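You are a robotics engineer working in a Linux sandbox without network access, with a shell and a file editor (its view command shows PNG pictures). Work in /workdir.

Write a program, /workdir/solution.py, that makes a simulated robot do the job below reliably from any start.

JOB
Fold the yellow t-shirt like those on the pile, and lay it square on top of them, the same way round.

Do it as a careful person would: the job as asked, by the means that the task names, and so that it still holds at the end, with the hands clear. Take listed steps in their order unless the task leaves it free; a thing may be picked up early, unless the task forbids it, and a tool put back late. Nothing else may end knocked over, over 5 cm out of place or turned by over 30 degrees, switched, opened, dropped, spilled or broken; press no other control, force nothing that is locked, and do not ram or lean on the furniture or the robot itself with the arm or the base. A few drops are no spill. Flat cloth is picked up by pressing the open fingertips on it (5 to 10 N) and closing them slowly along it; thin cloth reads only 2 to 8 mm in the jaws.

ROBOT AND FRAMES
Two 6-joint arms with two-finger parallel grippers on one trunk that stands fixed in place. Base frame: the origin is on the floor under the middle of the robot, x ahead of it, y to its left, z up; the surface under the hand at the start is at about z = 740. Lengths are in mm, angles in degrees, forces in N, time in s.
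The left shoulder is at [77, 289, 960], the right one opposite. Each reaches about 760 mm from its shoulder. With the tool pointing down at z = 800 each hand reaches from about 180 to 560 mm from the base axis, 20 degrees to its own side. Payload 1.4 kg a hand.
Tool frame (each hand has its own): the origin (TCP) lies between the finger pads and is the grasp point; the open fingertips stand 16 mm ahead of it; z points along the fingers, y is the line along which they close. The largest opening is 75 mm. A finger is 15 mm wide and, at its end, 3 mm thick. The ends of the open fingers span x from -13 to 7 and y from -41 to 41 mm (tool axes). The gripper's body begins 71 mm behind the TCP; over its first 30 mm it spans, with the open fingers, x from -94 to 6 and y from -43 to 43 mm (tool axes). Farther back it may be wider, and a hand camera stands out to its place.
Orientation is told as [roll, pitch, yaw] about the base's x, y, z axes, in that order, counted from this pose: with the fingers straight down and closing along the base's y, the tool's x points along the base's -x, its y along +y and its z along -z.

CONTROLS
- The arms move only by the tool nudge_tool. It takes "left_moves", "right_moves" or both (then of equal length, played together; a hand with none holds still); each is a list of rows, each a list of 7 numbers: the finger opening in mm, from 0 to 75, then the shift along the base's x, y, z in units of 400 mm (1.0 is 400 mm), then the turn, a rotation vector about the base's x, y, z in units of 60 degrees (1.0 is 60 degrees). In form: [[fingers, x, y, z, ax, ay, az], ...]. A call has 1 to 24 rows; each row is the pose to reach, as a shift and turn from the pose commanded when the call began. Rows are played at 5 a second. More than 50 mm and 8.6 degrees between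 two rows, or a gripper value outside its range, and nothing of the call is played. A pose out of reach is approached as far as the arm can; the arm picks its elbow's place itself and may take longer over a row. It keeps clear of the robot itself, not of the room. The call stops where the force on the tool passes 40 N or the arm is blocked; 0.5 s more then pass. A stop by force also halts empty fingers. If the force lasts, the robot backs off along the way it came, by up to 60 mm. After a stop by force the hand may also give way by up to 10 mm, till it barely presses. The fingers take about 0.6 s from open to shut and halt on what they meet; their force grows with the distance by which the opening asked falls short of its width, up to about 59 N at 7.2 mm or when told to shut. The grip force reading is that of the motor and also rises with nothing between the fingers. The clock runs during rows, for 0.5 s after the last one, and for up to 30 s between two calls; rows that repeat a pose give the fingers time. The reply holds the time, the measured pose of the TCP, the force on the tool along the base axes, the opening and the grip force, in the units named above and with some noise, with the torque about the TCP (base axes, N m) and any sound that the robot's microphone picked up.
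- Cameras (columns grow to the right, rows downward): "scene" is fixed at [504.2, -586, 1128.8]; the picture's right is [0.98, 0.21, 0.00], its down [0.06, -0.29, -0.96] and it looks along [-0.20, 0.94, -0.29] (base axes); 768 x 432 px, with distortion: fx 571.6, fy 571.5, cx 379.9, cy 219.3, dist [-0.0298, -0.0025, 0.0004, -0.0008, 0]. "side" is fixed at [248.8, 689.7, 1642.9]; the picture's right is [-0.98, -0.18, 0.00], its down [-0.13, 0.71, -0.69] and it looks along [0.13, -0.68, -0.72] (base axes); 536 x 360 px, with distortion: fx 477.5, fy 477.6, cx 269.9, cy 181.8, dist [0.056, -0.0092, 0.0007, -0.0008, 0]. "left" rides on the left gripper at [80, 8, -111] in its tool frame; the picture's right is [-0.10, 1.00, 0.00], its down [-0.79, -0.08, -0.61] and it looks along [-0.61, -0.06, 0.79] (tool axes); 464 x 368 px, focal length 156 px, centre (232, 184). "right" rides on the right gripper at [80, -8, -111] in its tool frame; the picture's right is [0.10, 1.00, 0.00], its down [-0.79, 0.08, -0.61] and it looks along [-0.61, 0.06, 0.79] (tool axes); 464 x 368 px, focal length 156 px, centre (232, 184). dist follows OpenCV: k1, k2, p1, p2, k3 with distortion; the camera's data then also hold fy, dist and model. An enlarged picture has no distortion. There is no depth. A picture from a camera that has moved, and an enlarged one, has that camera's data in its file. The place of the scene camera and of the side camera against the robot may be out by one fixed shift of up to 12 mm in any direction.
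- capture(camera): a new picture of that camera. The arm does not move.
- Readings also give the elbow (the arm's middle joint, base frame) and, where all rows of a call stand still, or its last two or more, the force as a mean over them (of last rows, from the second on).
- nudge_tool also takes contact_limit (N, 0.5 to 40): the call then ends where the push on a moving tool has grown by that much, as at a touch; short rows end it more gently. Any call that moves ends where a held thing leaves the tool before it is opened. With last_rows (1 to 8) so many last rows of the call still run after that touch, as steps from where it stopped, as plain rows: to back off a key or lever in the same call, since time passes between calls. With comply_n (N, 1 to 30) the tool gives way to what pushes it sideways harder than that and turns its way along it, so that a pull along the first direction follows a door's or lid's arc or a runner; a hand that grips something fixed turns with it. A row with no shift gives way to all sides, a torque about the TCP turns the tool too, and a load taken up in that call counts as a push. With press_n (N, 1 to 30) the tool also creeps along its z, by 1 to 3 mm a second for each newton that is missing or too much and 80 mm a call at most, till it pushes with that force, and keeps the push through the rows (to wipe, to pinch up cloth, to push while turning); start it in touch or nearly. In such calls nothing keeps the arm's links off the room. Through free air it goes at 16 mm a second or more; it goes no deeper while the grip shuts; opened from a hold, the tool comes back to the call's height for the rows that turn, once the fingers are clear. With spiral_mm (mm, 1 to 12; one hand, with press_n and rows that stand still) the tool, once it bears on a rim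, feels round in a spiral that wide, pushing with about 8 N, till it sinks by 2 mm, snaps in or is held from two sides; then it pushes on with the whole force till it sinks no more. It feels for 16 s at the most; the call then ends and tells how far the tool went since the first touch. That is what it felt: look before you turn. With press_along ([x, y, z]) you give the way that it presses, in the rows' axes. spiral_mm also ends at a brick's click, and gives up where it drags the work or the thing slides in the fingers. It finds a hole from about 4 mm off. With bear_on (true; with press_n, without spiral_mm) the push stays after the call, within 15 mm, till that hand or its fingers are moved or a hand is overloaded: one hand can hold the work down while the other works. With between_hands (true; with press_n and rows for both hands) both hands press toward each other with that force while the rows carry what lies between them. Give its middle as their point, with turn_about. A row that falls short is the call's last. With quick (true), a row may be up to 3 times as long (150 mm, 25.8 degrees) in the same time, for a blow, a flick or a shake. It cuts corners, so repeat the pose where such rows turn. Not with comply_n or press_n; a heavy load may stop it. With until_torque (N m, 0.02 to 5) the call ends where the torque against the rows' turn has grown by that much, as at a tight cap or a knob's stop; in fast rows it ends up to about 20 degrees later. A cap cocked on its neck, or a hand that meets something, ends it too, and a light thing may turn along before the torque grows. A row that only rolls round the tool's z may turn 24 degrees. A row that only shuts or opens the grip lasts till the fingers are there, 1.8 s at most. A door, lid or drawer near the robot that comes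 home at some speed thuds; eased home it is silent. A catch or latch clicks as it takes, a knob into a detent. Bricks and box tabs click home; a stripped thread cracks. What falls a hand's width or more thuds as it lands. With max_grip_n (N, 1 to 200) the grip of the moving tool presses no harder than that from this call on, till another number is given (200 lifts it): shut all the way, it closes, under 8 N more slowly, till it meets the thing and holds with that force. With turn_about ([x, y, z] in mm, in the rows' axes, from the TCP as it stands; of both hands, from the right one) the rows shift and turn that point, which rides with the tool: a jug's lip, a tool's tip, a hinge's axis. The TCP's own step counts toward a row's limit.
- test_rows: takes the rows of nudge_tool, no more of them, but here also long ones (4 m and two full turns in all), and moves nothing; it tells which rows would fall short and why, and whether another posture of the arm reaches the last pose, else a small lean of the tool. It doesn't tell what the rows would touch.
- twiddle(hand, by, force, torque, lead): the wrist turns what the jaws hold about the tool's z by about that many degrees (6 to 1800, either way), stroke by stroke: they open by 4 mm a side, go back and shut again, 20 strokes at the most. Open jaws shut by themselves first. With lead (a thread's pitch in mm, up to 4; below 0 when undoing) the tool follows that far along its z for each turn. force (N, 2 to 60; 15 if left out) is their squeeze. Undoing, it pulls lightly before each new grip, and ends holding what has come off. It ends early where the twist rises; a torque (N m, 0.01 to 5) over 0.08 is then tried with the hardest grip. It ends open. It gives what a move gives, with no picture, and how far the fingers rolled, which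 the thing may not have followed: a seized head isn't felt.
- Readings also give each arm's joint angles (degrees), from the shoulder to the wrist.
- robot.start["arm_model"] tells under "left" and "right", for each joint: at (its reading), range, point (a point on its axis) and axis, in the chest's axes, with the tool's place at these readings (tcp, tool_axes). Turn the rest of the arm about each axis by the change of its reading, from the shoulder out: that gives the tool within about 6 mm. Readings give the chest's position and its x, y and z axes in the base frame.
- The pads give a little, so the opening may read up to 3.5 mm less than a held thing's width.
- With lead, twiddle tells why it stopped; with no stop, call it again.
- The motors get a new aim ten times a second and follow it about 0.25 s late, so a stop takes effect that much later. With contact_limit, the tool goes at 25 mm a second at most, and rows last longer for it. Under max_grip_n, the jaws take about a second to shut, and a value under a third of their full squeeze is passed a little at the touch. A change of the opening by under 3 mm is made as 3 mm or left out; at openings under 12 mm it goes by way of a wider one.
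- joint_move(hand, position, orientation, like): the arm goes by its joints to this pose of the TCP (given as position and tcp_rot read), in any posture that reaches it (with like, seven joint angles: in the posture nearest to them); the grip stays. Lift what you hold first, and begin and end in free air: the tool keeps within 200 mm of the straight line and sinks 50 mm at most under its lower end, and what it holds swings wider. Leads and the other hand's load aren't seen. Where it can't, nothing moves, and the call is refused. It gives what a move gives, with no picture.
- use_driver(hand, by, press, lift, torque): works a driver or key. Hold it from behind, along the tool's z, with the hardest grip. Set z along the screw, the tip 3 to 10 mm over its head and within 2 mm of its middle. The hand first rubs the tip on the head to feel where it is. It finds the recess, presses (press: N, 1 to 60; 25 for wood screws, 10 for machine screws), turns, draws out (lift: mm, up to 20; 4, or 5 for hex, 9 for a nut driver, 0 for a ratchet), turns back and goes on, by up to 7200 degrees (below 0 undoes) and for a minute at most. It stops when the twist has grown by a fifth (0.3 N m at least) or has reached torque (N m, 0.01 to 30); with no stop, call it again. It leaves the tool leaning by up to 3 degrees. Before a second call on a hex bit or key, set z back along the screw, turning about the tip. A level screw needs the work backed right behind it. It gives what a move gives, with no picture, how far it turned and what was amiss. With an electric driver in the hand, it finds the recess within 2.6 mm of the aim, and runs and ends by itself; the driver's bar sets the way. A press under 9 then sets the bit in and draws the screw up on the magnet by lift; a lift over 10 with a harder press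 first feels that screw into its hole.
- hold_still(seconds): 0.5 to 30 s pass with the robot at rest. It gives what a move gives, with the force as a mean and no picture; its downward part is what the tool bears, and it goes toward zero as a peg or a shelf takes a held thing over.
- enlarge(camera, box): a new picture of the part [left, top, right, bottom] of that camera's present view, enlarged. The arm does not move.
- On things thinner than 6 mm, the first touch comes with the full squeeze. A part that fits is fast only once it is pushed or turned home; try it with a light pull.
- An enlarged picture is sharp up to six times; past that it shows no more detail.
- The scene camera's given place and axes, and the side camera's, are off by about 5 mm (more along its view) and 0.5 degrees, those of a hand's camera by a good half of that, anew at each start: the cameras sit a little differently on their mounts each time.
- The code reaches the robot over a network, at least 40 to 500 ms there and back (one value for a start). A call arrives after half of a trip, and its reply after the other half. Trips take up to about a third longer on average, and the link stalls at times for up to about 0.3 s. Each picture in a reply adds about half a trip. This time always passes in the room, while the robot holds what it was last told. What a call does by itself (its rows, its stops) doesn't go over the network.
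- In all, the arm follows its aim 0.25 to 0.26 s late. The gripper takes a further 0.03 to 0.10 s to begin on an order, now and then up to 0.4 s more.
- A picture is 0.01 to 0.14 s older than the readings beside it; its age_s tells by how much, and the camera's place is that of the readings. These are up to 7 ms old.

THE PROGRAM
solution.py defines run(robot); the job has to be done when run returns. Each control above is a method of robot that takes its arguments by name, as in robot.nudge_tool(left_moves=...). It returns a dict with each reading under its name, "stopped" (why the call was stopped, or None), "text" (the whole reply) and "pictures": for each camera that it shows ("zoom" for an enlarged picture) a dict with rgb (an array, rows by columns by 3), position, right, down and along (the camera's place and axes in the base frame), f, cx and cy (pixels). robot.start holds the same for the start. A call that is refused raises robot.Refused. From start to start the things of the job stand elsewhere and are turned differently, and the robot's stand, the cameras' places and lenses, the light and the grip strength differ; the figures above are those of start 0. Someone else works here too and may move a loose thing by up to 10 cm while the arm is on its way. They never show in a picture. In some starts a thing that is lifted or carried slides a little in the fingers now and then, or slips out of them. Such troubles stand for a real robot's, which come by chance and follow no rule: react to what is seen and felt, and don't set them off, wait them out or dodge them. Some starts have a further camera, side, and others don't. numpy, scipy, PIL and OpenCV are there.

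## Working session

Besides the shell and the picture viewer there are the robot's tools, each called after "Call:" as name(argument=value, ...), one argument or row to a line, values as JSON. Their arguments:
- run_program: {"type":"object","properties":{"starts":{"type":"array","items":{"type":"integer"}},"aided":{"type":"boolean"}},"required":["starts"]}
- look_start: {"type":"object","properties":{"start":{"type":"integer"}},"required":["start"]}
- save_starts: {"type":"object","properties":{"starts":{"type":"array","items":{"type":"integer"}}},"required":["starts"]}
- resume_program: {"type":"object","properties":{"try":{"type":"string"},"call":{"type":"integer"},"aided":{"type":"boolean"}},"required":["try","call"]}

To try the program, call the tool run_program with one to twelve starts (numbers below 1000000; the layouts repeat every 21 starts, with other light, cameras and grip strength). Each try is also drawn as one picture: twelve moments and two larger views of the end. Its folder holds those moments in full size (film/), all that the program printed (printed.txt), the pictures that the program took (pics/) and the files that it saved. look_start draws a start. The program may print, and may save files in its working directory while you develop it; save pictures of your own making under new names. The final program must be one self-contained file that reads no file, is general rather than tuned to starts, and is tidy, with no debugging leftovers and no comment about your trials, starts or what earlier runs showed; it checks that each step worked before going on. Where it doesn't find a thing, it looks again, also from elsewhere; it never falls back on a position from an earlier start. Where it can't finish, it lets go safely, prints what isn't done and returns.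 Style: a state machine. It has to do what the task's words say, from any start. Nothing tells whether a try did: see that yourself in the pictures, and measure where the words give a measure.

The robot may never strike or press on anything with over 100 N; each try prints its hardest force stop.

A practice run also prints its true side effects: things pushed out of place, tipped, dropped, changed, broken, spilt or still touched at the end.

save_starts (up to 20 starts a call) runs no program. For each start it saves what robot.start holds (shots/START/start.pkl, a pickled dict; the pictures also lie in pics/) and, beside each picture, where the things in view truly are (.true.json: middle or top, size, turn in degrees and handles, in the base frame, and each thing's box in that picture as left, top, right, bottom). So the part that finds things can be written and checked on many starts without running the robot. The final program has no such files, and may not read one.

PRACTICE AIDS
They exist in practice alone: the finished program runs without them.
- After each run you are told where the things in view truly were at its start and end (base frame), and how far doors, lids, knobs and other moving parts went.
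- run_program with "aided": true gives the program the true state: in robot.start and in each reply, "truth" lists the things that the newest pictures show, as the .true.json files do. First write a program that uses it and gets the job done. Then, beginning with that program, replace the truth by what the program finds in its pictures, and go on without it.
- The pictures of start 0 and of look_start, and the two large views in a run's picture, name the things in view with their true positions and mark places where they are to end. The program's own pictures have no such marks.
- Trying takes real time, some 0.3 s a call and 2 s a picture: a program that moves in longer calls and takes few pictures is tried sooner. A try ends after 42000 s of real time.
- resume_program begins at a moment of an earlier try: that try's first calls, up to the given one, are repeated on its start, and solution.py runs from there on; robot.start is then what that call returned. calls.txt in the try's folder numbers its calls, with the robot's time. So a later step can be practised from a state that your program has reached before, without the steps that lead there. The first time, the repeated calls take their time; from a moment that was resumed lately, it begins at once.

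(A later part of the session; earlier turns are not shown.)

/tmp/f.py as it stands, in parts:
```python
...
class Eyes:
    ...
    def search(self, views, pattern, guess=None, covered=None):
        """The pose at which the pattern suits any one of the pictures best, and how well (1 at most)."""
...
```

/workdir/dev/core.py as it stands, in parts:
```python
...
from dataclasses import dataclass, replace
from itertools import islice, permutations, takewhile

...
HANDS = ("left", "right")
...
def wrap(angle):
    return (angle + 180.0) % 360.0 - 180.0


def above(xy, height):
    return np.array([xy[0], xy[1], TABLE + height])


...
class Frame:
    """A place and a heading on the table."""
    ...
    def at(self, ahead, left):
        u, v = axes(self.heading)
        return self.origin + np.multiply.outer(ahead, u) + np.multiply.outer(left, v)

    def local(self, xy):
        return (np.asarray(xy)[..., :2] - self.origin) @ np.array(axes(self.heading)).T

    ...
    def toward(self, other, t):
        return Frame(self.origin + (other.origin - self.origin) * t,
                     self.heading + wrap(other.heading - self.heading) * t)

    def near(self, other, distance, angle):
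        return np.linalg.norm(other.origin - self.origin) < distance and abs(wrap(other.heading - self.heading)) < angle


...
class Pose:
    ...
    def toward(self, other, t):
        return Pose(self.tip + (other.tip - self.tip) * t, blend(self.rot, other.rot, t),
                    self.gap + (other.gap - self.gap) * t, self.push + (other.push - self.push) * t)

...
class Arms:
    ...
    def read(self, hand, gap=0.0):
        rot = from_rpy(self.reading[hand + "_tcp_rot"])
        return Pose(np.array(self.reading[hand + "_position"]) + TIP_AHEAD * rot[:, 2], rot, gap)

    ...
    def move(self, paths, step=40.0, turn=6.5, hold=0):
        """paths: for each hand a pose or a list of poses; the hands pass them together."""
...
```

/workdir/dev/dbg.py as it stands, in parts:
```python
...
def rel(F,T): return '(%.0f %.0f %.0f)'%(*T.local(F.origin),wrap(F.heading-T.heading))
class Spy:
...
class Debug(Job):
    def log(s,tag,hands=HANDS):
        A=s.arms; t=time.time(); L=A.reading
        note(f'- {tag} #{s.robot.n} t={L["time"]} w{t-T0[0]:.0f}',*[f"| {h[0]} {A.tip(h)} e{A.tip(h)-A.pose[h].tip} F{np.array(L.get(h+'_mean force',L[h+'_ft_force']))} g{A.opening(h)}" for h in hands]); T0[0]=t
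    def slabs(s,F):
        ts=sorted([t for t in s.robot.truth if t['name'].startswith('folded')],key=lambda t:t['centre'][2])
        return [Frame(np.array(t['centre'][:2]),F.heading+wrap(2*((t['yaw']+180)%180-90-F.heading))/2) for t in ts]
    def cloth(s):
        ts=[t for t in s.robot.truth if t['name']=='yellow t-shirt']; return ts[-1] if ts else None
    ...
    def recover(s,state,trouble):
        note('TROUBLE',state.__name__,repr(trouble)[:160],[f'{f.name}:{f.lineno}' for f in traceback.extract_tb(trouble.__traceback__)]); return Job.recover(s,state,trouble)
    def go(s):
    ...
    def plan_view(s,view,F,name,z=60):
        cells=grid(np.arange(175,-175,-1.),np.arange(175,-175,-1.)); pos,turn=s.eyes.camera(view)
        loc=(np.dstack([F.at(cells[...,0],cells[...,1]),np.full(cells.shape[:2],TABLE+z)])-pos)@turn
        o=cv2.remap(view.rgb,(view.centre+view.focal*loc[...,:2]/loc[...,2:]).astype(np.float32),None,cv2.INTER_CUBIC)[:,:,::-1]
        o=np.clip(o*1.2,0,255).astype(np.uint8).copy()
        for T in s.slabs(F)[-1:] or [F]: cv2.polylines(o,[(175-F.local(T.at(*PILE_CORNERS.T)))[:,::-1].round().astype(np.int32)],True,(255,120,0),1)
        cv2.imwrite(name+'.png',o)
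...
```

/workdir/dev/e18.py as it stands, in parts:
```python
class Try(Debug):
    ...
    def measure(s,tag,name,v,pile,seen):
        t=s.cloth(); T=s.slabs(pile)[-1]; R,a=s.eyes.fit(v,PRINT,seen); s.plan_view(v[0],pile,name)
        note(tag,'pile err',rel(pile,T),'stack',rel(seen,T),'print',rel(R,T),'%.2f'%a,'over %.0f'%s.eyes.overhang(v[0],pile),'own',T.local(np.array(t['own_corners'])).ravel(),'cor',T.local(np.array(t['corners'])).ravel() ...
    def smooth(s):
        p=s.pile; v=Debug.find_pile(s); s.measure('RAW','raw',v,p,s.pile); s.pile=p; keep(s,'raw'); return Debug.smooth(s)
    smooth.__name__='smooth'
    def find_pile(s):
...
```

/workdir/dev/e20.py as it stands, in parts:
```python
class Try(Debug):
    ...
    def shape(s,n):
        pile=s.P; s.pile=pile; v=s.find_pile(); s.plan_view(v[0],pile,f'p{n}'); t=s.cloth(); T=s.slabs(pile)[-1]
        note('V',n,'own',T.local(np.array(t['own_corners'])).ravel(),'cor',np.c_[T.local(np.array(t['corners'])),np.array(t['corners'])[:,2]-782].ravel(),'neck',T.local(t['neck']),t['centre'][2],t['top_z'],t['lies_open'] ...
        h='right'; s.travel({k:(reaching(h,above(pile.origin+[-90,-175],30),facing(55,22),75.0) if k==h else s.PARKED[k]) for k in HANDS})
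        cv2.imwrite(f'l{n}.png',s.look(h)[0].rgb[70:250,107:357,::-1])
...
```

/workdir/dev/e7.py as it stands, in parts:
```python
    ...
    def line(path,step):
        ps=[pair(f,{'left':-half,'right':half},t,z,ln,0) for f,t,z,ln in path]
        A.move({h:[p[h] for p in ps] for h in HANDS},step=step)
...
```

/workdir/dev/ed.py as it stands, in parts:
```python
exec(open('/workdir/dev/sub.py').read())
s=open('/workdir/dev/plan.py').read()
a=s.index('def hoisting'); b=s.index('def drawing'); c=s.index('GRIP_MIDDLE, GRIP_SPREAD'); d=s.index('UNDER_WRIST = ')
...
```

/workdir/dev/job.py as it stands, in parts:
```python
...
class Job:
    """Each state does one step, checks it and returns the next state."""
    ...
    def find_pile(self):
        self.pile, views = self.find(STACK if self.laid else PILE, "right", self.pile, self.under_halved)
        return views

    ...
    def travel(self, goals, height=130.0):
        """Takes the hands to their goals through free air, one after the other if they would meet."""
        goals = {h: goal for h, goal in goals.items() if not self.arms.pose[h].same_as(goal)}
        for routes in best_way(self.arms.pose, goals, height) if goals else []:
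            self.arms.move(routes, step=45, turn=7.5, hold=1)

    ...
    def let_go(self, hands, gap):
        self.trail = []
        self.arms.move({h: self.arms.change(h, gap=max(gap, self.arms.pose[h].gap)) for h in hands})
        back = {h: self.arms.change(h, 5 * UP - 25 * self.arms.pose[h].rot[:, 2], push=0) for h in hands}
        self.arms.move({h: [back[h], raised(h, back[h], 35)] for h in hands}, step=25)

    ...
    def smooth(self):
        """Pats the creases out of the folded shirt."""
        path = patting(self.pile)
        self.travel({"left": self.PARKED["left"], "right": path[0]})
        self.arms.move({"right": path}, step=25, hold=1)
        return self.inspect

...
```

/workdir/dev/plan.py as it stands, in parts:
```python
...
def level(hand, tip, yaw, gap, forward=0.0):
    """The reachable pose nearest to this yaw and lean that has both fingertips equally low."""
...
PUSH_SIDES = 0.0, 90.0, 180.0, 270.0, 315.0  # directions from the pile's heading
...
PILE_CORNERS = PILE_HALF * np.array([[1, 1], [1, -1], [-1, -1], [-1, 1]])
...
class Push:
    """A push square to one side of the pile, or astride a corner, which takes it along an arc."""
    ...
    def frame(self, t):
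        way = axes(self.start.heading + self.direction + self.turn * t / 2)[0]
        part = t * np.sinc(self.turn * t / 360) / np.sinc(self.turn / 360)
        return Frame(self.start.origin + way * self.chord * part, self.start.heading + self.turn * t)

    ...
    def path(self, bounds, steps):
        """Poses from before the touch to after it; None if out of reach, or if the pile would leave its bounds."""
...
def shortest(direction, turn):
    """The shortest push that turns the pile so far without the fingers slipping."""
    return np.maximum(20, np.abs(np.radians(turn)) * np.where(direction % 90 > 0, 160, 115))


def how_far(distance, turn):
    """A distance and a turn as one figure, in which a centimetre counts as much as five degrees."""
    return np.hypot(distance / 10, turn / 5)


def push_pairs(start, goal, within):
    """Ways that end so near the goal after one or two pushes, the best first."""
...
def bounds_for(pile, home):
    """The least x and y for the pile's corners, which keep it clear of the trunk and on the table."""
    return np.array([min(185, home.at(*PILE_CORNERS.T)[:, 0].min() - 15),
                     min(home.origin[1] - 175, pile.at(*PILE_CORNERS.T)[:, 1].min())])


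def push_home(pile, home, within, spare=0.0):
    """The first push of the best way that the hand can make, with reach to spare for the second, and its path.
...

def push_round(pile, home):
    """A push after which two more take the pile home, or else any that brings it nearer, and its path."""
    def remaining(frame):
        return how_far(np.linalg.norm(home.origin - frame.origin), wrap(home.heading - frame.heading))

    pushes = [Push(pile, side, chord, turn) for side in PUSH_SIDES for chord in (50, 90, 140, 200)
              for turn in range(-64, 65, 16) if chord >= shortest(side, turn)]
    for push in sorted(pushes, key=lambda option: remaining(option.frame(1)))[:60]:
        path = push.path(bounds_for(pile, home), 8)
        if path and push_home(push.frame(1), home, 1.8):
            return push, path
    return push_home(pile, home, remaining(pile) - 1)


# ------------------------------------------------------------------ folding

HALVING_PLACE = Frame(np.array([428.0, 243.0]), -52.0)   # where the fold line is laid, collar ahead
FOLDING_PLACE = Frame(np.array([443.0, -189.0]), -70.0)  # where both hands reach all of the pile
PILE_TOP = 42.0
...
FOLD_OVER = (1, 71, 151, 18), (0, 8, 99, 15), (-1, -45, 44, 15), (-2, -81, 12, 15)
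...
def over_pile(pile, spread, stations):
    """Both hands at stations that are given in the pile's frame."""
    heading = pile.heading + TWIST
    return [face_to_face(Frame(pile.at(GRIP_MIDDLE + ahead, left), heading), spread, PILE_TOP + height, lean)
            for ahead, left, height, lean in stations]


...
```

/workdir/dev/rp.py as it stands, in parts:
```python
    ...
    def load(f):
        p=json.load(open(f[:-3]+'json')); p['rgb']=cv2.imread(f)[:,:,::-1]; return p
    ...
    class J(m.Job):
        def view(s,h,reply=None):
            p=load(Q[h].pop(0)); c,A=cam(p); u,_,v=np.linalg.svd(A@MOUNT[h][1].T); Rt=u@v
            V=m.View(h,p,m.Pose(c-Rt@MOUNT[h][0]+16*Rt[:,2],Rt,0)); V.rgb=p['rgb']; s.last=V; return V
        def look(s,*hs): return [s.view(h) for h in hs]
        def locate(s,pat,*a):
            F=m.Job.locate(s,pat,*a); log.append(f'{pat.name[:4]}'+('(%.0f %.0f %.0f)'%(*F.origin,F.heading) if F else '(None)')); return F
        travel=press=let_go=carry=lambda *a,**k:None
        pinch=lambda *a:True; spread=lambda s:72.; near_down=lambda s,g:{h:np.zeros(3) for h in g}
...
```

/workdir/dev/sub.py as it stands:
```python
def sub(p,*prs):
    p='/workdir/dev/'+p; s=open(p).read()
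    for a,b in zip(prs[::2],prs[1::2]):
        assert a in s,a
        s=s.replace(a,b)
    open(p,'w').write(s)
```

View /workdir/dev/t.png

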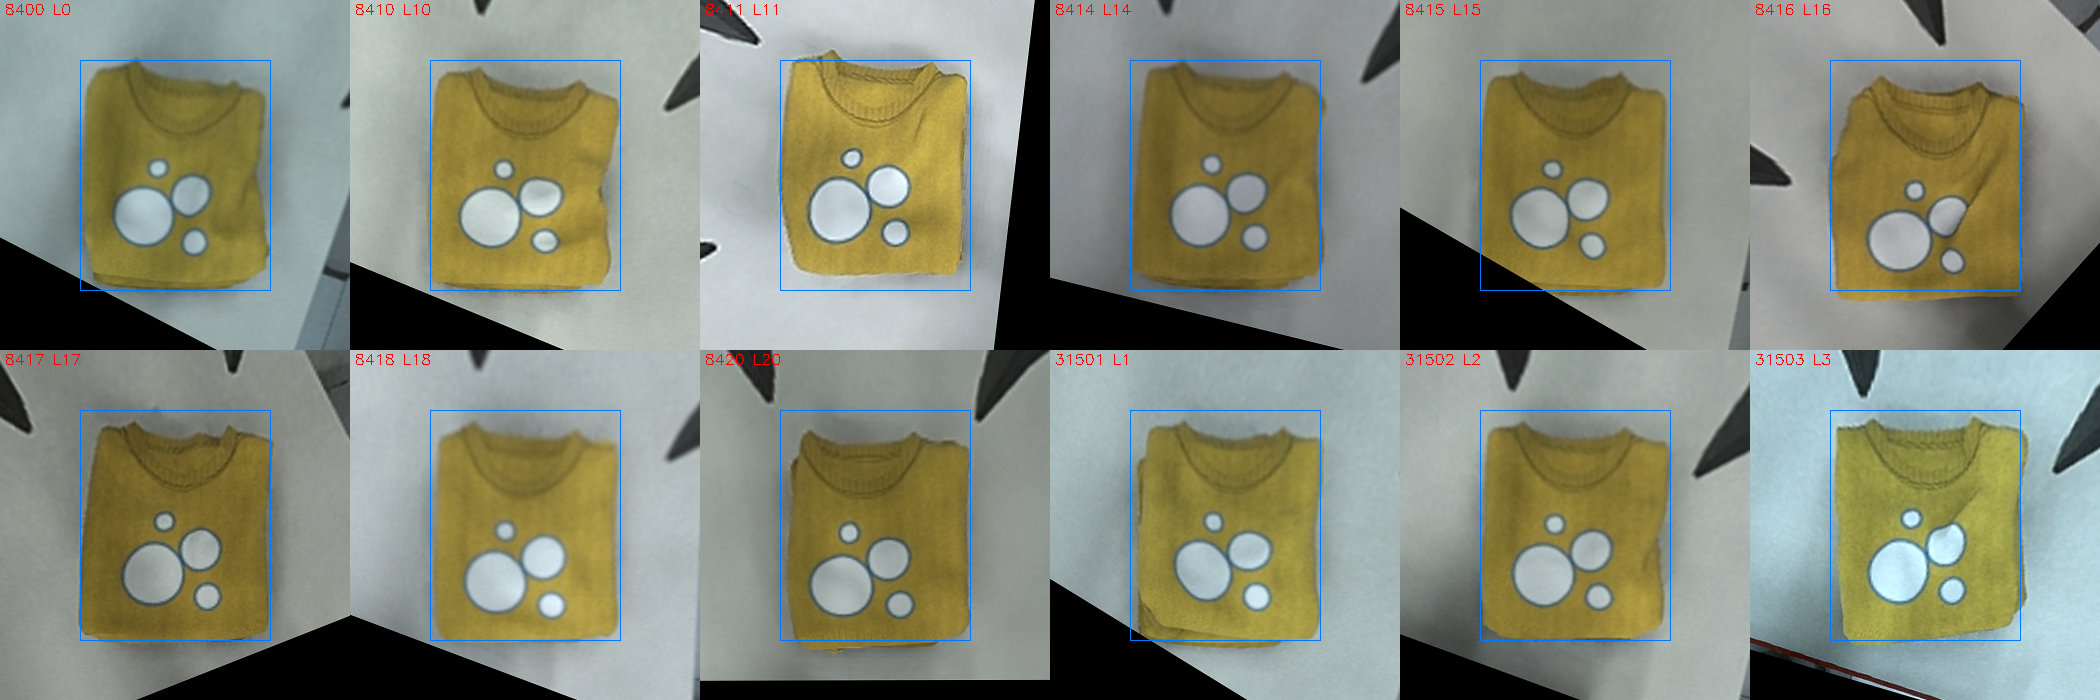

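```bash
cd /workdir; export OMP_NUM_THREADS=1 OPENBLAS_NUM_THREADS=1; mkdir -p dev/v36; cp dev/core.py dev/see.py dev/plan.py dev/job.py dev/v36/; cp dev/plan.py /tmp/plan_old.py; python3 - <<'E'
exec(open('/workdir/dev/sub.py').read())
s=open('/workdir/dev/plan.py').read()
old=s[s.index('def push_round'):s.index('# ------------------------------------------------------------------ folding')]
sub('plan.py',old,'''def push_round(pile, home):
    """A push after which two more take the pile home, or else the one that brings it nearest, and its path."""
    def remaining(push):
        end = push.frame(1)
        return how_far(np.linalg.norm(home.origin - end.origin), wrap(home.heading - end.heading))

    pushes = [Push(pile, side, chord, turn) for side in PUSH_SIDES for chord in (45, 70, 90, 140, 200)
              for turn in range(-64, 65, 8) if chord >= shortest(side, turn)]
    paths = ((push, push.path(bounds_for(pile, home), 8)) for push in sorted(pushes, key=remaining))
    options = list(islice(((push, path) for push, path in paths if path), 30))
    leading_home = ((push, path) for push, path in options if push_home(push.frame(1), home, 1.8))
    return next(chain(leading_home, options), None)


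''')
sub('core.py','from itertools import islice,','from itertools import chain, islice,')
E
cat > dev/pp2.py <<'E'
import sys,time; args=sys.argv[1:]; __name__='x'
exec(open('/workdir/dev/fake.py').read())
if args[2]=='old': exec(open('/tmp/plan_old.py').read())
LO,HI={'all':([305,-500,-35],[560,-245,36]),'hard':([490,-320,-5],[560,-240,36]),'l11':([535,-262,9],[550,-250,16]),'far':([500,-470,-35],[565,-340,36])}[args[3]]
fs=lambda F:'(%.0f %.0f %.0f)'%(*F.origin,F.heading); R=[]
for k in range(int(args[0]),int(args[1])):
    rng=np.random.default_rng(k)
    while True:
        s=rng.uniform(LO,HI)
        if np.hypot(*s[:2])<700: break
    home=Frame(s[:2],s[2]); F=Frame(np.array([435,-200.])+rng.normal(0,6,2),-64+rng.normal(0,2)); out=[]; end='X'; T=0
    for n in range(10):
        if F.near(home,22+4*min(n,4),14+2*min(n,4)): end=''; break
        t=time.time(); r=push_home(F,home,2.6,20) or push_home(F,home,2.6)
        if not r and F.near(home,38,22): end='~'; break
        if not r: r=push_round(F,home); out.append('O')
        T=max(T,time.time()-t)
        if not r: break
        p=r[0]; G=p.frame(1); sd=3+p.chord/25; F=Frame(G.origin+rng.normal(0,sd,2),G.heading+rng.normal(0,2+abs(p.turn)/10)); out.append(f'{p.direction:.0f}/{p.chord:.0f}/{p.turn:.0f}'+fs(F))
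    R.append([n,np.linalg.norm(F.origin-home.origin),abs(F.heading-home.heading),T,end=='X'])
    if end=='X' or n>5: print(k,end,fs(home),*out[:9],flush=True)
print(args[2:],np.mean(R,0).round(2),np.max(R,0).round(1))
E
(for r in l11 hard; do timeout 280 python3 -u dev/pp2.py 0 30 old $r; done > /tmp/o.txt 2>&1 &); for r in l11 hard; do timeout 280 python3 -u dev/pp2.py 0 30 new $r; done > /tmp/n.txt 2>&1; sleep 3; cat /tmp/o.txt /tmp/n.txt | cut -c1-260
```

```text
3 X (536 -259 15) O 315/90/32(413 -294 -37) 90/300/80(447 9 40) O
4 X (549 -256 16) O
7 X (544 -251 14) O
8 X (540 -250 11) O
14  (547 -258 14) O 315/90/32(417 -289 -24) 90/320/64(359 70 32) 270/30/8(379 58 40) O 270/50/16(417 22 57) O 90/40/-8(375 43 54) 90/20/-8(360 54 47)
15 X (545 -252 11) O
17 X (548 -260 13) O
19 X (541 -251 11) O
21 X (547 -255 14) O
23 X (545 -254 10) O
24 X (540 -257 13) O
28 X (548 -251 14) O
['old', 'l11'] [ 2.3  63.88 33.9   3.53  0.37] [  7.  282.6  80.4   8.1   1. ]
3 X (496 -301 28) O 315/140/48(425 -344 -22) 90/180/8(516 -171 -15) O 315/40/8(537 -207 -10) O
28 X (550 -249 26) O 270/90/32(367 -268 -28) 90/320/64(337 67 33) O
29  (494 -279 16) O 315/90/32(431 -290 -29) 90/170/64(417 -123 27) 270/170/-8(467 -301 19) 270/40/-16(471 -344 1) 90/150/-16(493 -190 -13) 270/86/25(499 -257 14)
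['old', 'hard'] [ 3.37 30.3   5.97  1.71  0.07] [  6.  380.5  38.1   3.7   1. ]
3 X (536 -259 15) O 315/90/32(413 -294 -37) 90/300/80(447 9 40) O 270/200/0(571 -153 37) O 270/45/8(599 -184 45) O
7  (544 -251 14) O 0/70/16(467 -254 -52) O 180/45/0(436 -217 -51) O 315/70/24(444 -292 -27) 90/270/64(431 -41 33) 270/234/-16(507 -269 10) 90/260/24(404 -46 36)
8  (540 -250 11) O 0/70/16(466 -267 -45) O 180/45/-8(443 -229 -53) O 315/45/16(447 -267 -39) O 180/45/8(414 -241 -27) 90/90/40(420 -154 15)
14  (547 -258 14) O 315/90/32(417 -289 -24) 90/320/64(359 70 32) 270/30/8(379 58 40) O 270/90/8(442 -10 49) 90/50/-8(396 22 46) 270/313/-35(547 -258 13)
15 X (545 -252 11) O 0/90/16(482 -268 -54) O 180/45/-8(463 -232 -56) O 0/45/8(494 -271 -48) O
21  (547 -255 14) O 0/90/16(488 -283 -50) O 180/45/-16(468 -242 -64) O 180/90/40(393 -190 -15) 90/100/8(418 -76 -3) 90/100/48(376 26 49) 270/324/-38(540 -269 11)
['new', 'l11'] [ 3.97 22.15 13.42  3.3   0.07] [ 8.  97.7 59.2  9.2  1. ]
3 X (496 -301 28) O 315/140/48(425 -344 -22) 90/180/8(516 -171 -15) O 315/70/16(557 -230 -3) O 270/70/24(566 -297 20) O 270/45/0(585 -340 20)
29  (494 -279 16) O 315/90/32(431 -290 -29) 90/170/64(417 -123 27) 270/170/-8(467 -301 19) 270/40/-16(471 -344 1) 90/150/-16(493 -190 -13) 270/86/25(499 -257 14)
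['new', 'hard'] [ 3.57 18.21  4.71  2.06  0.03] [ 6.  97.6 13.   6.9  1. ]
```

```bash
cd /workdir; export OMP_NUM_THREADS=1 OPENBLAS_NUM_THREADS=1; cat > /tmp/b.py <<'E'
__name__='x'
exec(open('/workdir/dev/fake.py').read())
fs=lambda F:'(%.0f %.0f %.0f)'%(*F.origin,F.heading)
home=Frame(np.array([546.,-257]),13); pile=Frame(np.array([437.,-203]),-65)
b=np.array([185,-520]); k=0
for side in PUSH_SIDES+(45.,135.,225.):
    for chord in (45,70,90,120,160,200):
        ts=[t for t in range(-64,65,8) if chord>=shortest(side,t) and Push(pile,side,chord,t).path(b,8)]
        if ts:
            p=Push(pile,side,chord,ts[-1]); e=p.frame(1); r=push_home(e,home,2.2,20); r2=r or push_home(e,home,2.2)
            print(side,chord,ts[0],ts[-1],fs(e),'ymin %.0f'%e.at(*PILE_CORNERS.T)[:,1].min(),bool(r),r2 and (int(r2[0].direction),round(r2[0].chord),round(r2[0].turn),fs(r2[0].frame(1))))
E
python3 /tmp/b.py; cat > /tmp/c.py <<'E'
import cv2,json,glob,numpy as np
out=[]
for d in ('036_start8411','035_start6305','035_start6308'):
  f=sorted(glob.glob(f'/workdir/runs/{d}/pics/*_right.png'))[3]; p=json.load(open(f[:-3]+'json')); im=cv2.imread(f)
  X,Y=np.meshgrid(np.arange(900,100,-2.),np.arange(100,-900,-2.),indexing='ij'); A=np.column_stack([p['right'],p['down'],p['along']])
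  L=(np.dstack([X,Y,X*0+740])-p['position'])@A; o=cv2.remap(im,(np.array([p['cx'],p['cy']])+p['f']*L[...,:2]/np.maximum(L[...,2:],1)).astype(np.float32),None,1)
  for y in range(-800,1,100): cv2.line(o,((100-y)//2,0),((100-y)//2,12),(0,0,255)); cv2.putText(o,str(y),((100-y)//2-15,24),0,0.35,(0,0,255))
  out.append(o)
cv2.imwrite('/workdir/dev/t.png',np.hstack(out))
E
python3 /tmp/c.py
```

```text
0.0 45 -16 16 (462 -241 -49) ymin -389 False None
0.0 70 -32 16 (475 -262 -49) ymin -410 False None
0.0 90 -40 16 (486 -278 -49) ymin -427 False None
0.0 120 -56 8 (495 -308 -57) ymin -455 False None
0.0 160 -64 8 (515 -343 -57) ymin -490 False None
0.0 200 -24 -24 (482 -398 -89) ymin -514 False None
180.0 45 -16 16 (412 -165 -49) ymin -314 False None
180.0 70 -32 32 (391 -150 -33) ymin -292 False None
180.0 90 -32 40 (373 -139 -25) ymin -273 False None
180.0 120 -32 56 (341 -131 -9) ymin -242 False None
180.0 160 -24 64 (303 -116 -1) ymin -212 False None
180.0 200 -24 8 (340 -28 -57) ymin -176 False None
270.0 45 0 16 (399 -228 -49) ymin -376 False None
270.0 70 0 32 (384 -249 -33) ymin -391 False (90, 300, 72, '(368 51 39)')
270.0 90 0 40 (373 -267 -25) ymin -401 False None
270.0 120 -8 56 (365 -299 -9) ymin -410 False None
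270.0 160 48 64 (350 -337 -1) ymin -434 False None
270.0 200 56 64 (328 -371 -1) ymin -467 False None
315.0 45 -16 16 (428 -247 -49) ymin -395 False None
315.0 70 -24 24 (427 -272 -41) ymin -419 False None
315.0 90 -32 32 (431 -293 -33) ymin -434 True (90, 270, 80, '(398 -25 47)')
315.0 120 -40 40 (437 -323 -25) ymin -457 True (90, 320, 64, '(398 -5 39)')
315.0 160 -48 48 (448 -363 -17) ymin -486 False None
315.0 200 -40 -16 (343 -380 -81) ymin -507 False None
135.0 45 0 16 (446 -159 -49) ymin -307 False None
135.0 70 0 24 (447 -134 -41) ymin -280 False None
135.0 90 8 32 (443 -113 -33) ymin -255 False (315, 210, 24, '(529 -305 -9)')
135.0 120 8 40 (437 -83 -25) ymin -217 True (315, 180, 24, '(532 -236 -1)')
135.0 160 16 56 (415 -45 -9) ymin -156 False (315, 210, 0, '(538 -214 -9)')
135.0 200 16 64 (395 -7 -1) ymin -104 False (315, 80, 24, '(462 -52 23)')
```

View /workdir/dev/t.png

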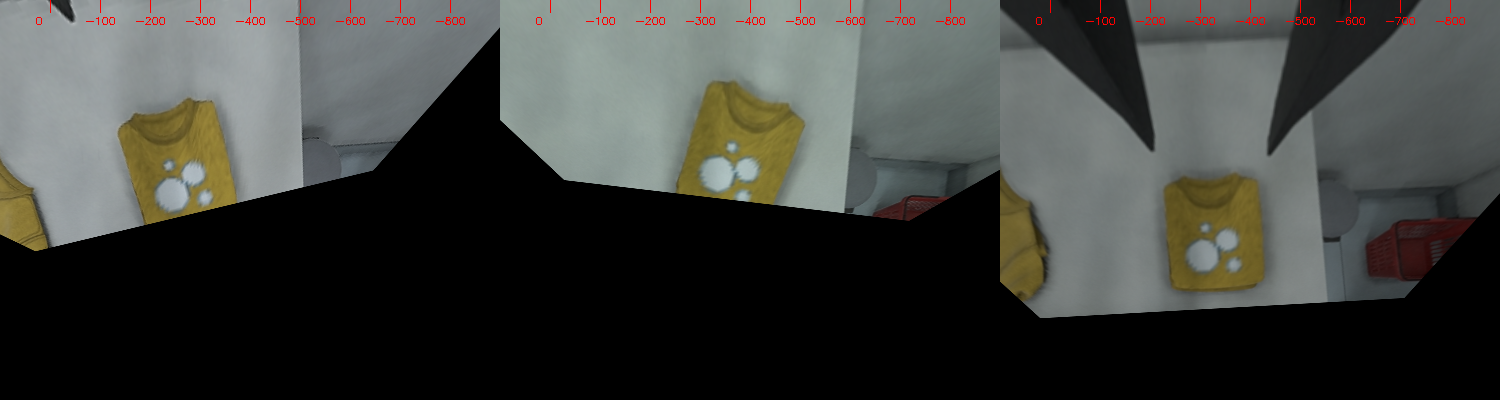

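```bash
cd /workdir; export OMP_NUM_THREADS=1 OPENBLAS_NUM_THREADS=1; python3 - <<'E'
s=open('/workdir/dev/pp2.py').read()
s=s.replace("LO,HI=","""if 'A' in args[2]:
    def bounds_for(pile, home): return np.array([min(185, home.at(*PILE_CORNERS.T)[:, 0].min() - 15), min(home.origin[1] - 175, -470, pile.at(*PILE_CORNERS.T)[:, 1].min())])
if 'B' in args[2]: PUSH_SIDES+=(135.,)
LO,HI=""").replace("if end=='X' or n>5","if end=='X' or n>6")
open('/workdir/dev/pp2.py','w').write(s)
E
(for r in l11 hard; do timeout 280 python3 -u dev/pp2.py 0 40 A $r; done > /tmp/o.txt 2>&1 &); for r in l11 hard; do timeout 280 python3 -u dev/pp2.py 0 40 AB $r; done > /tmp/n.txt 2>&1; sleep 30; cat /tmp/o.txt /tmp/n.txt | cut -c1-260
```

```text
3 X (536 -259 15) O 315/90/32(413 -294 -37) 90/300/80(447 9 40) O 270/200/0(571 -153 37) O 270/45/8(599 -184 45) O
31 X (549 -261 14) O 315/90/32(430 -284 -25) 90/300/72(361 38 58) O 90/45/8(319 63 67) O
['A', 'l11'] [ 3.4  30.17 11.48  2.16  0.05] [  6.  396.9  53.2   8.1   1. ]
3 X (496 -301 28) O 315/140/48(425 -344 -22) 90/180/8(516 -171 -15) O 315/70/16(557 -230 -3) O 270/70/24(566 -297 20) O 270/45/0(585 -340 20)
31 X (553 -315 23) O 315/140/48(449 -332 -8) 90/320/48(344 3 49) O
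['A', 'hard'] [ 3.3  25.57  5.57  1.65  0.05] [  5.  379.9  26.    6.7   1. ]
3 X (536 -259 15) O 315/90/32(413 -294 -37) 90/300/80(447 9 40) O 270/200/0(571 -153 37) O 270/45/8(599 -184 45) O
7 X (544 -251 14) 135/150/40(433 -41 -29) O 0/200/-8(594 -144 -36) O
9 X (548 -259 13) 135/120/32(450 -71 -35) O 0/200/-8(597 -220 -39) O
31 X (549 -261 14) O 315/90/32(430 -284 -25) 90/300/72(361 38 58) O 90/45/8(319 63 67) O
['AB', 'l11'] [ 3.02 31.55 11.66  2.61  0.1 ] [  6.  396.9  53.2  13.7   1. ]
31 X (553 -315 23) O 315/140/48(449 -332 -8) 90/320/48(344 3 49) O
['AB', 'hard'] [2.800e+00 2.297e+01 5.440e+00 1.180e+00 2.000e-02] [  4.  379.9  26.    3.8   1. ]
```

```bash
cd /workdir; export OMP_NUM_THREADS=1 OPENBLAS_NUM_THREADS=1; python3 - <<'E'
s=open('/workdir/dev/pp2.py').read()
s=s.replace("LO,HI=","""if 'S' in args[2]:
    def push_home(pile, home, within, spare=0.0):
        bounds, possible = bounds_for(pile, home), {}
        for first, *others in islice(push_pairs(pile, home.toward(FOLDING_PLACE, 0.04), within), 6000):
            key = first.direction, first.chord, first.turn
            if key not in possible:
                possible[key] = first.path(bounds, 2)
            others += [replace(push, start=Frame(push.start.origin + spare * shift, push.start.heading + spare * turn))
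                       for push in others for shift, turn in ((np.array([1, 0]), 0), (np.array([-.5, 1]), 0.5)) if spare]
            if possible[key] and all(push.path(bounds, 2) for push in others) and (path := first.path(bounds, 8)):
                return first, path
if 'G' in args[2]:
    def push_round(pile, home):
        near=Frame(np.array([min(home.origin[0],420),home.origin[1]]),home.heading)
        def remaining(push):
            end = push.frame(1)
            return how_far(np.linalg.norm(near.origin - end.origin), wrap(home.heading - end.heading))
        pushes = [Push(pile, side, chord, turn) for side in PUSH_SIDES for chord in (45, 70, 90, 140, 200)
                  for turn in range(-64, 65, 8) if chord >= shortest(side, turn)]
        paths = ((push, push.path(bounds_for(pile, home), 8)) for push in sorted(pushes, key=remaining))
        options = list(islice(((push, path) for push, path in paths if path), 30))
        leading_home = ((push, path) for spare in (20,0) for push, path in options if push_home(push.frame(1), home, 2.0, spare))
        return next(chain(leading_home, options), None)
LO,HI=""")
open('/workdir/dev/pp2.py','w').write(s)
E
(for r in l11 hard; do timeout 285 python3 -u dev/pp2.py 0 40 ASG $r; done > /tmp/o.txt 2>&1 &); for r in l11 hard; do timeout 285 python3 -u dev/pp2.py 0 40 ABSG $r; done > /tmp/n.txt 2>&1; sleep 5; cat /tmp/o.txt /tmp/n.txt | cut -c1-260
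```

```text
8 X (540 -250 11) O 315/90/32(421 -298 -27) 90/310/64(418 23 36) O 270/200/8(556 -113 42) O 270/45/0(590 -147 45) O
18 X (541 -253 11) O 315/90/32(424 -274 -22) 90/290/56(434 1 42) 90/40/0(410 29 45) 270/60/-8(451 -11 35) O 270/200/0(566 -170 35) O 270/45/0(592 -211 35)
['ASG', 'l11'] [ 3.55 21.91  6.43  3.02  0.05] [  6.  114.7  34.   19.8   1. ]
3 X (496 -301 28) O 315/140/48(425 -344 -22) 90/180/8(516 -171 -15) O 315/45/16(542 -210 -3) O 270/70/24(551 -276 20) O 270/45/-8(567 -321 12)
['ASG', 'hard'] [ 3.42 16.33  4.74  2.5   0.02] [ 6.  74.1 15.9 12.9  1. ]
7 X (544 -251 14) 135/150/40(433 -41 -29) O 0/90/0(507 -81 -28) O 0/45/-8(546 -109 -36) O 0/45/0(586 -143 -37) O
16 X (544 -257 10) 135/110/32(452 -82 -40) 0/20/8(466 -93 -35) O 0/45/0(502 -114 -34) O 0/45/0(542 -137 -34) O 0/45/-8(569 -160 -46) O
32 X (537 -255 12) 135/110/32(464 -91 -46) O 0/45/16(494 -122 -29) 315/100/24(550 -208 -7) O 315/45/0(580 -245 -7) O 90/45/-8(585 -206 -11) O
['ABSG', 'hard'] [ 2.9  15.91  4.81  1.59  0.  ] [ 6.  33.7 16.7 10.2  0. ]
```

```bash
cd /workdir; export OMP_NUM_THREADS=1 OPENBLAS_NUM_THREADS=1; python3 - <<'E'
import re,glob,numpy as np
R=[]
for f in glob.glob('/workdir/runs/03[35]_*/log.txt'):
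    L=open(f).read().split('\n')
    for i,l in enumerate(L):
        if l.startswith('push ') and L[i+1].startswith('== return'):
            d,c,t=map(float,l.split()[2].split('/')); m=re.search(r'moved \((.*?)\)',L[i+2])
            if m: R.append([d,c,t,*map(float,m.group(1).split())])
R=np.array(R)
for name,k in (('short',R[:,1]<100),('mid',(R[:,1]>=100)&(R[:,1]<180)),('long',R[:,1]>=180)): print(name,k.sum(),R[k,3:].mean(0).round(1),R[k,3:].std(0).round(1))
E
sed -i 's|sd=3+p.chord/25|sd=6+p.chord/80|; s|2+abs(p.turn)/10|3.5+abs(p.turn)/20|' dev/pp2.py
(for r in l11 hard; do timeout 285 python3 -u dev/pp2.py 0 45 AS $r; done > /tmp/o.txt 2>&1 &); for r in l11 hard; do timeout 285 python3 -u dev/pp2.py 0 45 A $r; done > /tmp/n.txt 2>&1; sleep 60; cat /tmp/o.txt /tmp/n.txt | cut -c1-260
```

```text
short 25 [-0.5  0.2 -1.2] [5.2 4.6 2.9]
mid 19 [-4.4  0.9  0.1] [4.9 7.3 4.4]
long 11 [-6.8 -3.6 -2.5] [5.8 6.9 3.6]
3 X (536 -259 15) O 315/90/32(412 -294 -37) 90/290/72(448 -2 33) O 270/200/16(576 -159 44) O 270/45/0(605 -189 43) O
['AS', 'l11'] [ 3.44 16.16  4.68  1.63  0.02] [ 6.  98.3 28.7  7.2  1. ]
3 X (496 -301 28) O 315/140/48(427 -344 -22) 90/180/8(509 -171 -15) O 315/70/16(550 -230 -3) O 270/70/24(558 -296 19) O 270/45/0(579 -340 20)
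['AS', 'hard'] [ 3.38 16.    5.05  1.43  0.02] [ 6.  91.6 19.2  4.7  1. ]
['A', 'l11'] [ 3.27 16.37  9.36  1.53  0.  ] [ 5.  34.1 19.4  2.8  0. ]
3 X (496 -301 28) O 315/140/48(427 -344 -22) 90/180/8(509 -171 -15) O 315/70/16(550 -230 -3) O 270/70/24(558 -296 19) O 270/45/0(579 -340 20)
['A', 'hard'] [ 3.4  15.7   4.6   1.38  0.02] [ 6.  91.6 13.8  5.8  1. ]
```

```bash
cd /workdir; export OMP_NUM_THREADS=1 OPENBLAS_NUM_THREADS=1; python3 - <<'E'
exec(open('/workdir/dev/sub.py').read())
sub('plan.py','''                     min(home.origin[1] - 175, pile.at(*PILE_CORNERS.T)[:, 1].min())])''','''                     min(-470, home.origin[1] - 175, pile.at(*PILE_CORNERS.T)[:, 1].min())])''')
E
cat > dev/seq.py <<'E'
import sys,glob,json,cv2,numpy as np
rows=[]
for a in sys.argv[1:]:
    d='/workdir/runs/'+a; last=int(sorted(glob.glob(d+'/pics/*_left.png'))[-1].split('/')[-1][:3]); row=[]
    for f in [f for f in sorted(glob.glob(d+'/pics/*_right.png')) if int(f.split('/')[-1][:3])>last+2][1:]:
        p=json.load(open(f[:-3]+'json')); im=cv2.imread(f); A=np.column_stack([p['right'],p['down'],p['along']]); c=np.array(p['position'])
        def warp(o,r,s):
            X,Y=np.meshgrid(o[0]+np.arange(r,-r,-s),o[1]+np.arange(r,-r,-s),indexing='ij'); L=(np.dstack([X,Y,X*0+800])-c)@A
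            return cv2.remap(im,(np.array([p['cx'],p['cy']])+p['f']*L[...,:2]/np.maximum(L[...,2:],1)).astype(np.float32),None,cv2.INTER_CUBIC),X,Y
        w,X,Y=warp(c,400,4.); b,g,r=[w[...,i].astype(int) for i in range(3)]; m=(np.minimum(r,1.2*g)-b)>0.42*w.max(-1)+6
        row.append(np.clip(warp([X[m].mean(),Y[m].mean()],160,1.)[0]*1.3,0,255).astype(np.uint8))
    rows.append(np.hstack(row))
w=max(r.shape[1] for r in rows); cv2.imwrite('/workdir/dev/t.png',np.vstack([np.pad(r,((0,0),(0,w-r.shape[1]),(0,0))) for r in rows]))
E
python3 dev/seq.py 036_start8416 036_start8410 036_start8400 036_start31503
```

```text
(no output)
```

View /workdir/dev/t.png

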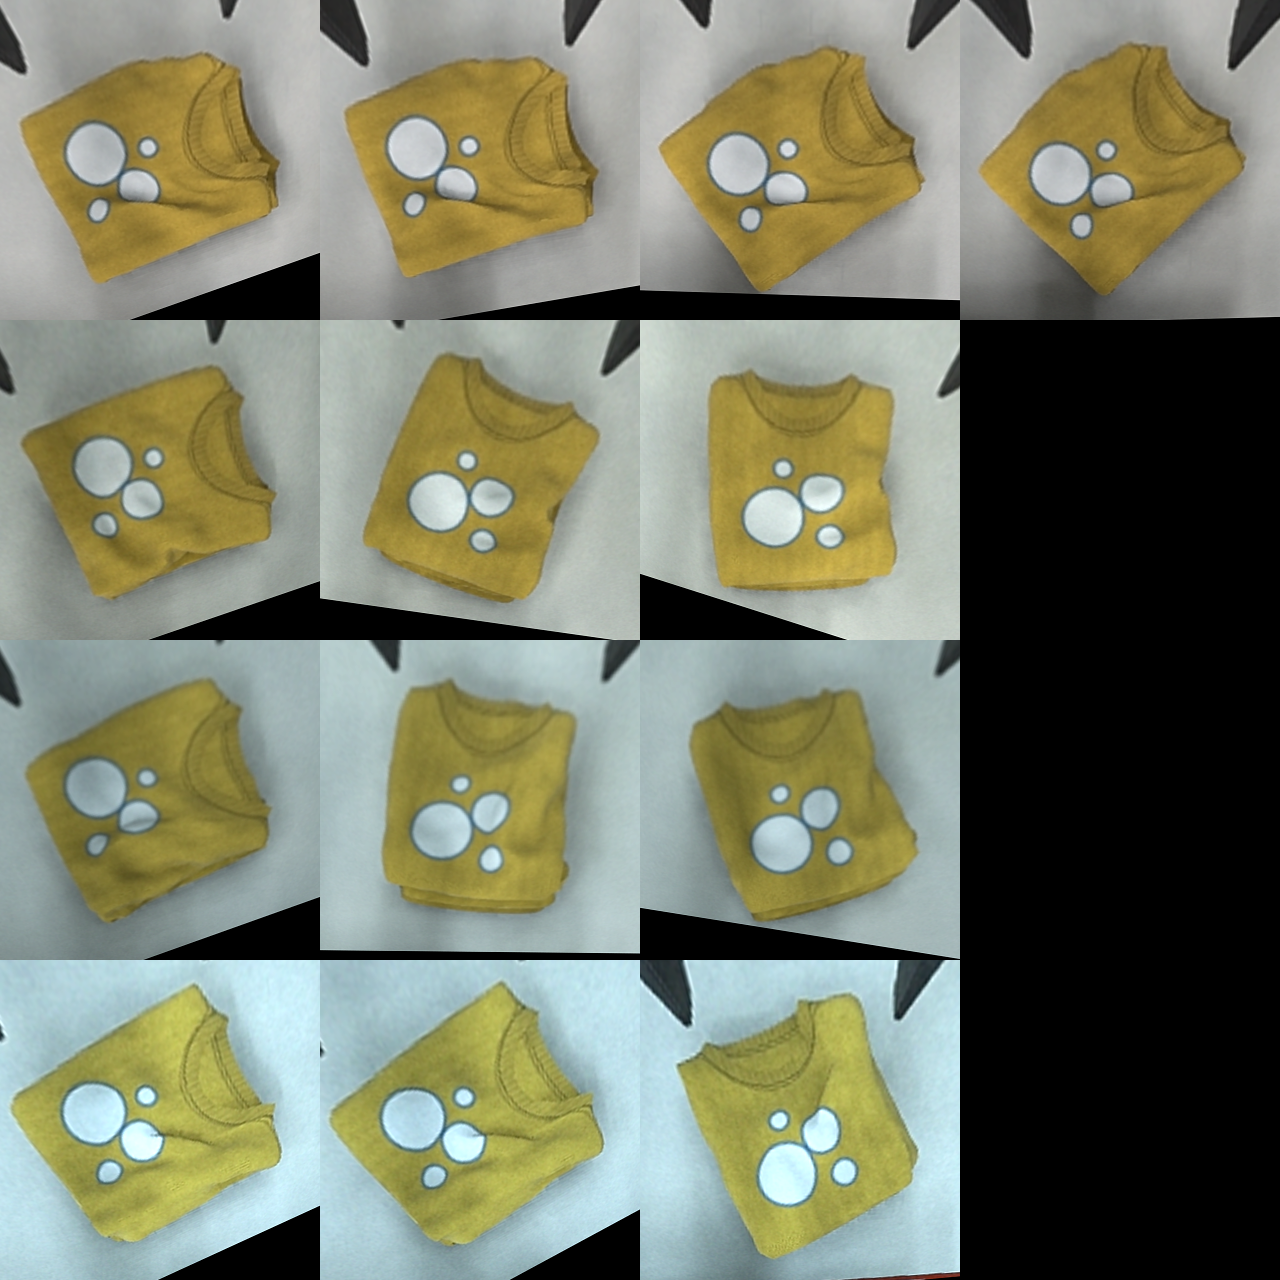

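```bash
cd /workdir; export OMP_NUM_THREADS=1 OPENBLAS_NUM_THREADS=1; for n in 8416 8410 8400 31503; do echo $n; awk '{printf "%s:%s%s ", $1,$2,($4=="capture"?"c":"")}' runs/036_start$n/calls.txt | cut -d' ' -f44-78; done; python3 - <<'E'
s=open('/workdir/dev/rp.py').read()
s=s.replace("        travel=press=","        def smooth(s):\n            pickle.dump((s.pile.origin,s.pile.heading,s.eyes.errors,s.eyes.certainty),open(d+'/pre.pkl','wb')); return m.Job.smooth(s)\n        travel=press=")
open('/workdir/dev/rp.py','w').write(s)
E
python3 dev/rp.py 036 8416 8410 8400 31503 > /dev/null; ls runs/036*/pre.pkl
```

```text
8416
44:115.8 45:117.8 46:122.8 47:129.0 48:134.3 49:139.7 50:145.1 51:147.4 52:149.9 53:150.0c 54:152.9 55:152.9c 56:157.2 57:158.8 58:162.1 59:163.5 60:167.2 61:167.3c 62:171.4 63:173.0 64:176.3 65:177.7 66:182.7 67:182.8c 68:186.8 69:188.4 70:191.7 71:193.2 72:195.6 73:195.7c 74:198.4 
8410
44:116.4c 45:120.0 46:120.4c 47:127.3 48:127.7c 49:128.2c 50:131.2 51:133.2 52:135.6 53:137.0 54:142.0 55:146.2 56:151.5 57:155.8 58:160.2 59:165.3 60:170.1 61:171.5 62:173.3 63:178.1 64:184.6 65:190.3 66:196.0 67:201.7 68:204.4 69:207.2 70:207.6c 71:210.9 72:211.4c 73:215.9 74:217.9 75:223.2 76:224.9 77:230.2 78:230.7c
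8400
44:103.8 45:103.9c 46:106.1 47:107.9 48:110.1 49:111.5 50:115.8 51:116.0c 52:119.3 53:119.4c 54:126.1 55:126.2c 56:126.5c 57:129.0 58:130.8 59:136.5 60:138.1 61:142.9 62:146.5 63:151.5 64:155.4 65:159.7 66:164.5 67:168.9 68:169.9 69:171.5 70:176.7 71:183.5 72:188.9 73:194.4 74:199.8 75:202.3 76:204.9 77:205.0c 78:208.1
31503
44:103.2 45:103.4c 46:110.2 47:110.5c 48:110.9c 49:113.5 50:115.5 51:121.3 52:123.0 53:127.9 54:131.9 55:137.1 56:141.2 57:145.8 58:150.6 59:155.3 60:161.1 61:162.8 62:167.5 63:174.5 64:180.1 65:185.8 66:191.4 67:194.0 68:196.6 69:196.9c 70:200.0 71:200.3c 72:204.8 73:206.6 74:210.1 75:211.9 76:215.8 77:216.0c 78:219.3
runs/036_start31503/pre.pkl
runs/036_start8400/pre.pkl
runs/036_start8410/pre.pkl
runs/036_start8416/pre.pkl
```

```bash
cd /workdir; export OMP_NUM_THREADS=1 OPENBLAS_NUM_THREADS=1; cat > dev/e21.py <<'E'
CASES={129.0:8416,184.6:8410,183.5:8400,174.5:31503}
OLD=(-10, 5)
class Try(Debug):
    def locate(s,*a): return Job.locate(s,*a)
    def shape(s,n):
        pile=s.P; s.pile=pile; v=s.find_pile(); s.plan_view(v[0],pile,f'p{n}'); t=s.cloth(); T=s.slabs(pile)[-1]
        note('V',n,'cor',np.c_[T.local(np.array(t['corners'])),np.array(t['corners'])[:,2]-782].ravel(),'neck',T.local(t['neck']),t['centre'][2],t['top_z'],t['lies_open'],'slab',rel(T,pile))
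        s.pile=pile
    def do(s,spots):
        path=[]
        for a,l,d,g0,g1 in spots:
            st=[(65,0,g0),(25,0,g0),(8,0,g0),(7,4,g0),(7,4,g0)]+([(7,4,g1)] if g0==g1 else [(7,3,g) for g in np.linspace(g0,g1,4)[1:]]+[(7,3,g1)]*2)+[(25,0,g1),(65,0,g1)]
            path+=[replace(level('right',above(s.P.at(a,l),PILE_TOP+h),s.P.heading+90+d,float(g),8),push=p) for h,p,g in st]
        s.travel({'left':s.PARKED['left'],'right':path[0]}); s.arms.move({'right':path},step=25,hold=1)
def run(robot):
    n=CASES[min(CASES,key=lambda t:abs(t-robot.start['time']))]; note(n,robot.start['time'])
    J=Try(Spy(robot)); o,h,J.eyes.errors,J.eyes.certainty=pickle.load(open(f'/workdir/runs/036_start{n}/pre.pkl','rb'))
    J.P=J.pile=Frame(o,h); J.laid=True; J.halved=HALVING_PLACE; A=J.arms; A.offsets=dict(zip(HANDS,J.eyes.errors[:,:6]))
    A.play=lambda rows:A.sent.update(rows[-1]); A.pose=over_pile(J.P,72,FOLD_OVER)[-1]; A.sent=dict(A.pose); J.let_go(HANDS,24)
    J.travel({'left':J.PARKED['left'],'right':replace(level('right',above(J.P.at(*OLD),PILE_TOP+65),h+90,45.,8))}); del A.play; J.log('start')
    try:
        J.shape(0)
        for i,S in enumerate(STEPS): J.do(S); J.shape(i+1)
    except Exception as e: note('FAILED',repr(e),[f'{f.name}:{f.lineno}' for f in traceback.extract_tb(e.__traceback__)])
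E
cat > dev/st.py <<'E'
STEPS=[[(-5,-25,50,52,72),(30,-48,50,52,72)],[(a,l,0,45,45) for a,l in ((-10,5),(15,-25),(55,-52),(-15,-62),(-68,-50),(-72,52),(-5,55),(62,52),(20,-10))]]
E
cat > dev/pl2.py <<'E'
import sys,glob,cv2,numpy as np
rows=[]
for d in sorted(glob.glob('/workdir/runs/*'))[-int(sys.argv[1]):]:
    n=len(glob.glob(d+'/p?.png')); print(d[14:]); print(''.join(l[:150] for l in open(d+'/log.txt') if not l.startswith('- opening')))
    rows.append(np.hstack([cv2.imread(f'{d}/p{i}.png')[40:310,50:300] for i in range(n)]))
w=max(r.shape[1] for r in rows); rows=[np.pad(r,((0,0),(0,w-r.shape[1]),(0,0))) for r in rows]
while len(rows)%2: rows.append(rows[0]*0)
cv2.imwrite('/workdir/dev/t.png',np.vstack([np.hstack(rows[i:i+2]) for i in range(0,len(rows),2)]))
E
cp solution.py dev/v36/solution.py; dev/mk.sh dev/core.py dev/see.py dev/plan.py dev/job.py dev/dbg.py dev/st.py dev/e21.py
cat > /tmp/d.py <<'E'
__name__='x'
exec(open('/workdir/dev/fake.py').read()); import os; os.chdir('/tmp')
for f in('dbg','st','e21'): exec(open(f'/workdir/dev/{f}.py').read())
note=print; Try.shape=lambda s,n:None; Try.log=lambda *a:None
class F(Fake):
    def nudge_tool(s,**k):
        for m in k.values():
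            m=np.array(m); d=np.diff(np.vstack([np.zeros(7),m]),axis=0); assert len(m)<=24 and (np.linalg.norm(d[:,1:4],axis=1)*400<=50).all() and (np.linalg.norm(d[:,4:],axis=1)*60<=8.6).all()
        s.n+=1; return dict(s.st,stopped=None,text='')
f=F(0); f.n=0; f.start['time']=129.0; run(f); print(f.n)
E
python3 /tmp/d.py
```

```text
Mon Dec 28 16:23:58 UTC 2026
8416 129.0
9
```

Call:
resume_program(
  try="036_start8416",
  call=47,
  aided=true,
)

```text
start 8416: the program ran to its end; ended at 180 s after 15 calls; force stops 0; side effects: tee pile was pushed out of place; picture: runs/037_start8416/film.png
truly, at the start (base frame, mm): yellow t-shirt middle [471.0, 116.0, 742.0], its own corners (two of the hem, then the upper outer ends) [[214.0, 239.0, 742.0], [272.0, -88.0, 742.0], [628.0, -112.0, 743.0], [540.0, 384.0, 743.0]], the middle of its top edge [671.0, 151.0, 742.0], 100% lying open; folded yellow t-shirt middle [344.0, -319.0, 771.0], turned -120.0 degrees; folded yellow t-shirt middle [342.0, -310.0, 750.0], turned -122.0 degrees
truly, at the end (base frame, mm): yellow t-shirt middle [426.0, -180.0, 794.0], its own corners (two of the hem, then the upper outer ends) [[439.0, -264.0, 783.0], [436.0, -299.0, 783.0], [468.0, -180.0, 798.0], [416.0, -222.0, 783.0]], the middle of its top edge [468.0, -279.0, 789.0], 27% lying open; folded yellow t-shirt middle [436.0, -200.0, 771.0], turned -155.0 degrees; folded yellow t-shirt middle [436.0, -197.0, 750.0], turned -157.0 degrees
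```

Call:
resume_program(
  try="036_start8410",
  call=64,
  aided=true,
)

```text
start 8410: the program ran to its end; ended at 242 s after 15 calls; force stops 0; side effects: tee pile was pushed out of place; picture: runs/038_start8410/film.png
truly, at the start (base frame, mm): yellow t-shirt middle [434.0, -86.0, 742.0], its own corners (two of the hem, then the upper outer ends) [[187.0, 56.0, 742.0], [221.0, -275.0, 742.0], [574.0, -325.0, 743.0], [521.0, 177.0, 743.0]], the middle of its top edge [636.0, -64.0, 742.0], 100% lying open; folded yellow t-shirt middle [433.0, -454.0, 771.0], turned -79.0 degrees; folded yellow t-shirt middle [432.0, -445.0, 750.0], turned -82.0 degrees
truly, at the end (base frame, mm): yellow t-shirt middle [435.0, -189.0, 794.0], its own corners (two of the hem, then the upper outer ends) [[468.0, -272.0, 783.0], [450.0, -284.0, 783.0], [491.0, -197.0, 791.0], [397.0, -238.0, 783.0]], the middle of its top edge [479.0, -291.0, 783.0], 27% lying open; folded yellow t-shirt middle [435.0, -199.0, 771.0], turned -152.0 degrees; folded yellow t-shirt middle [434.0, -195.0, 750.0], turned -155.0 degrees
```

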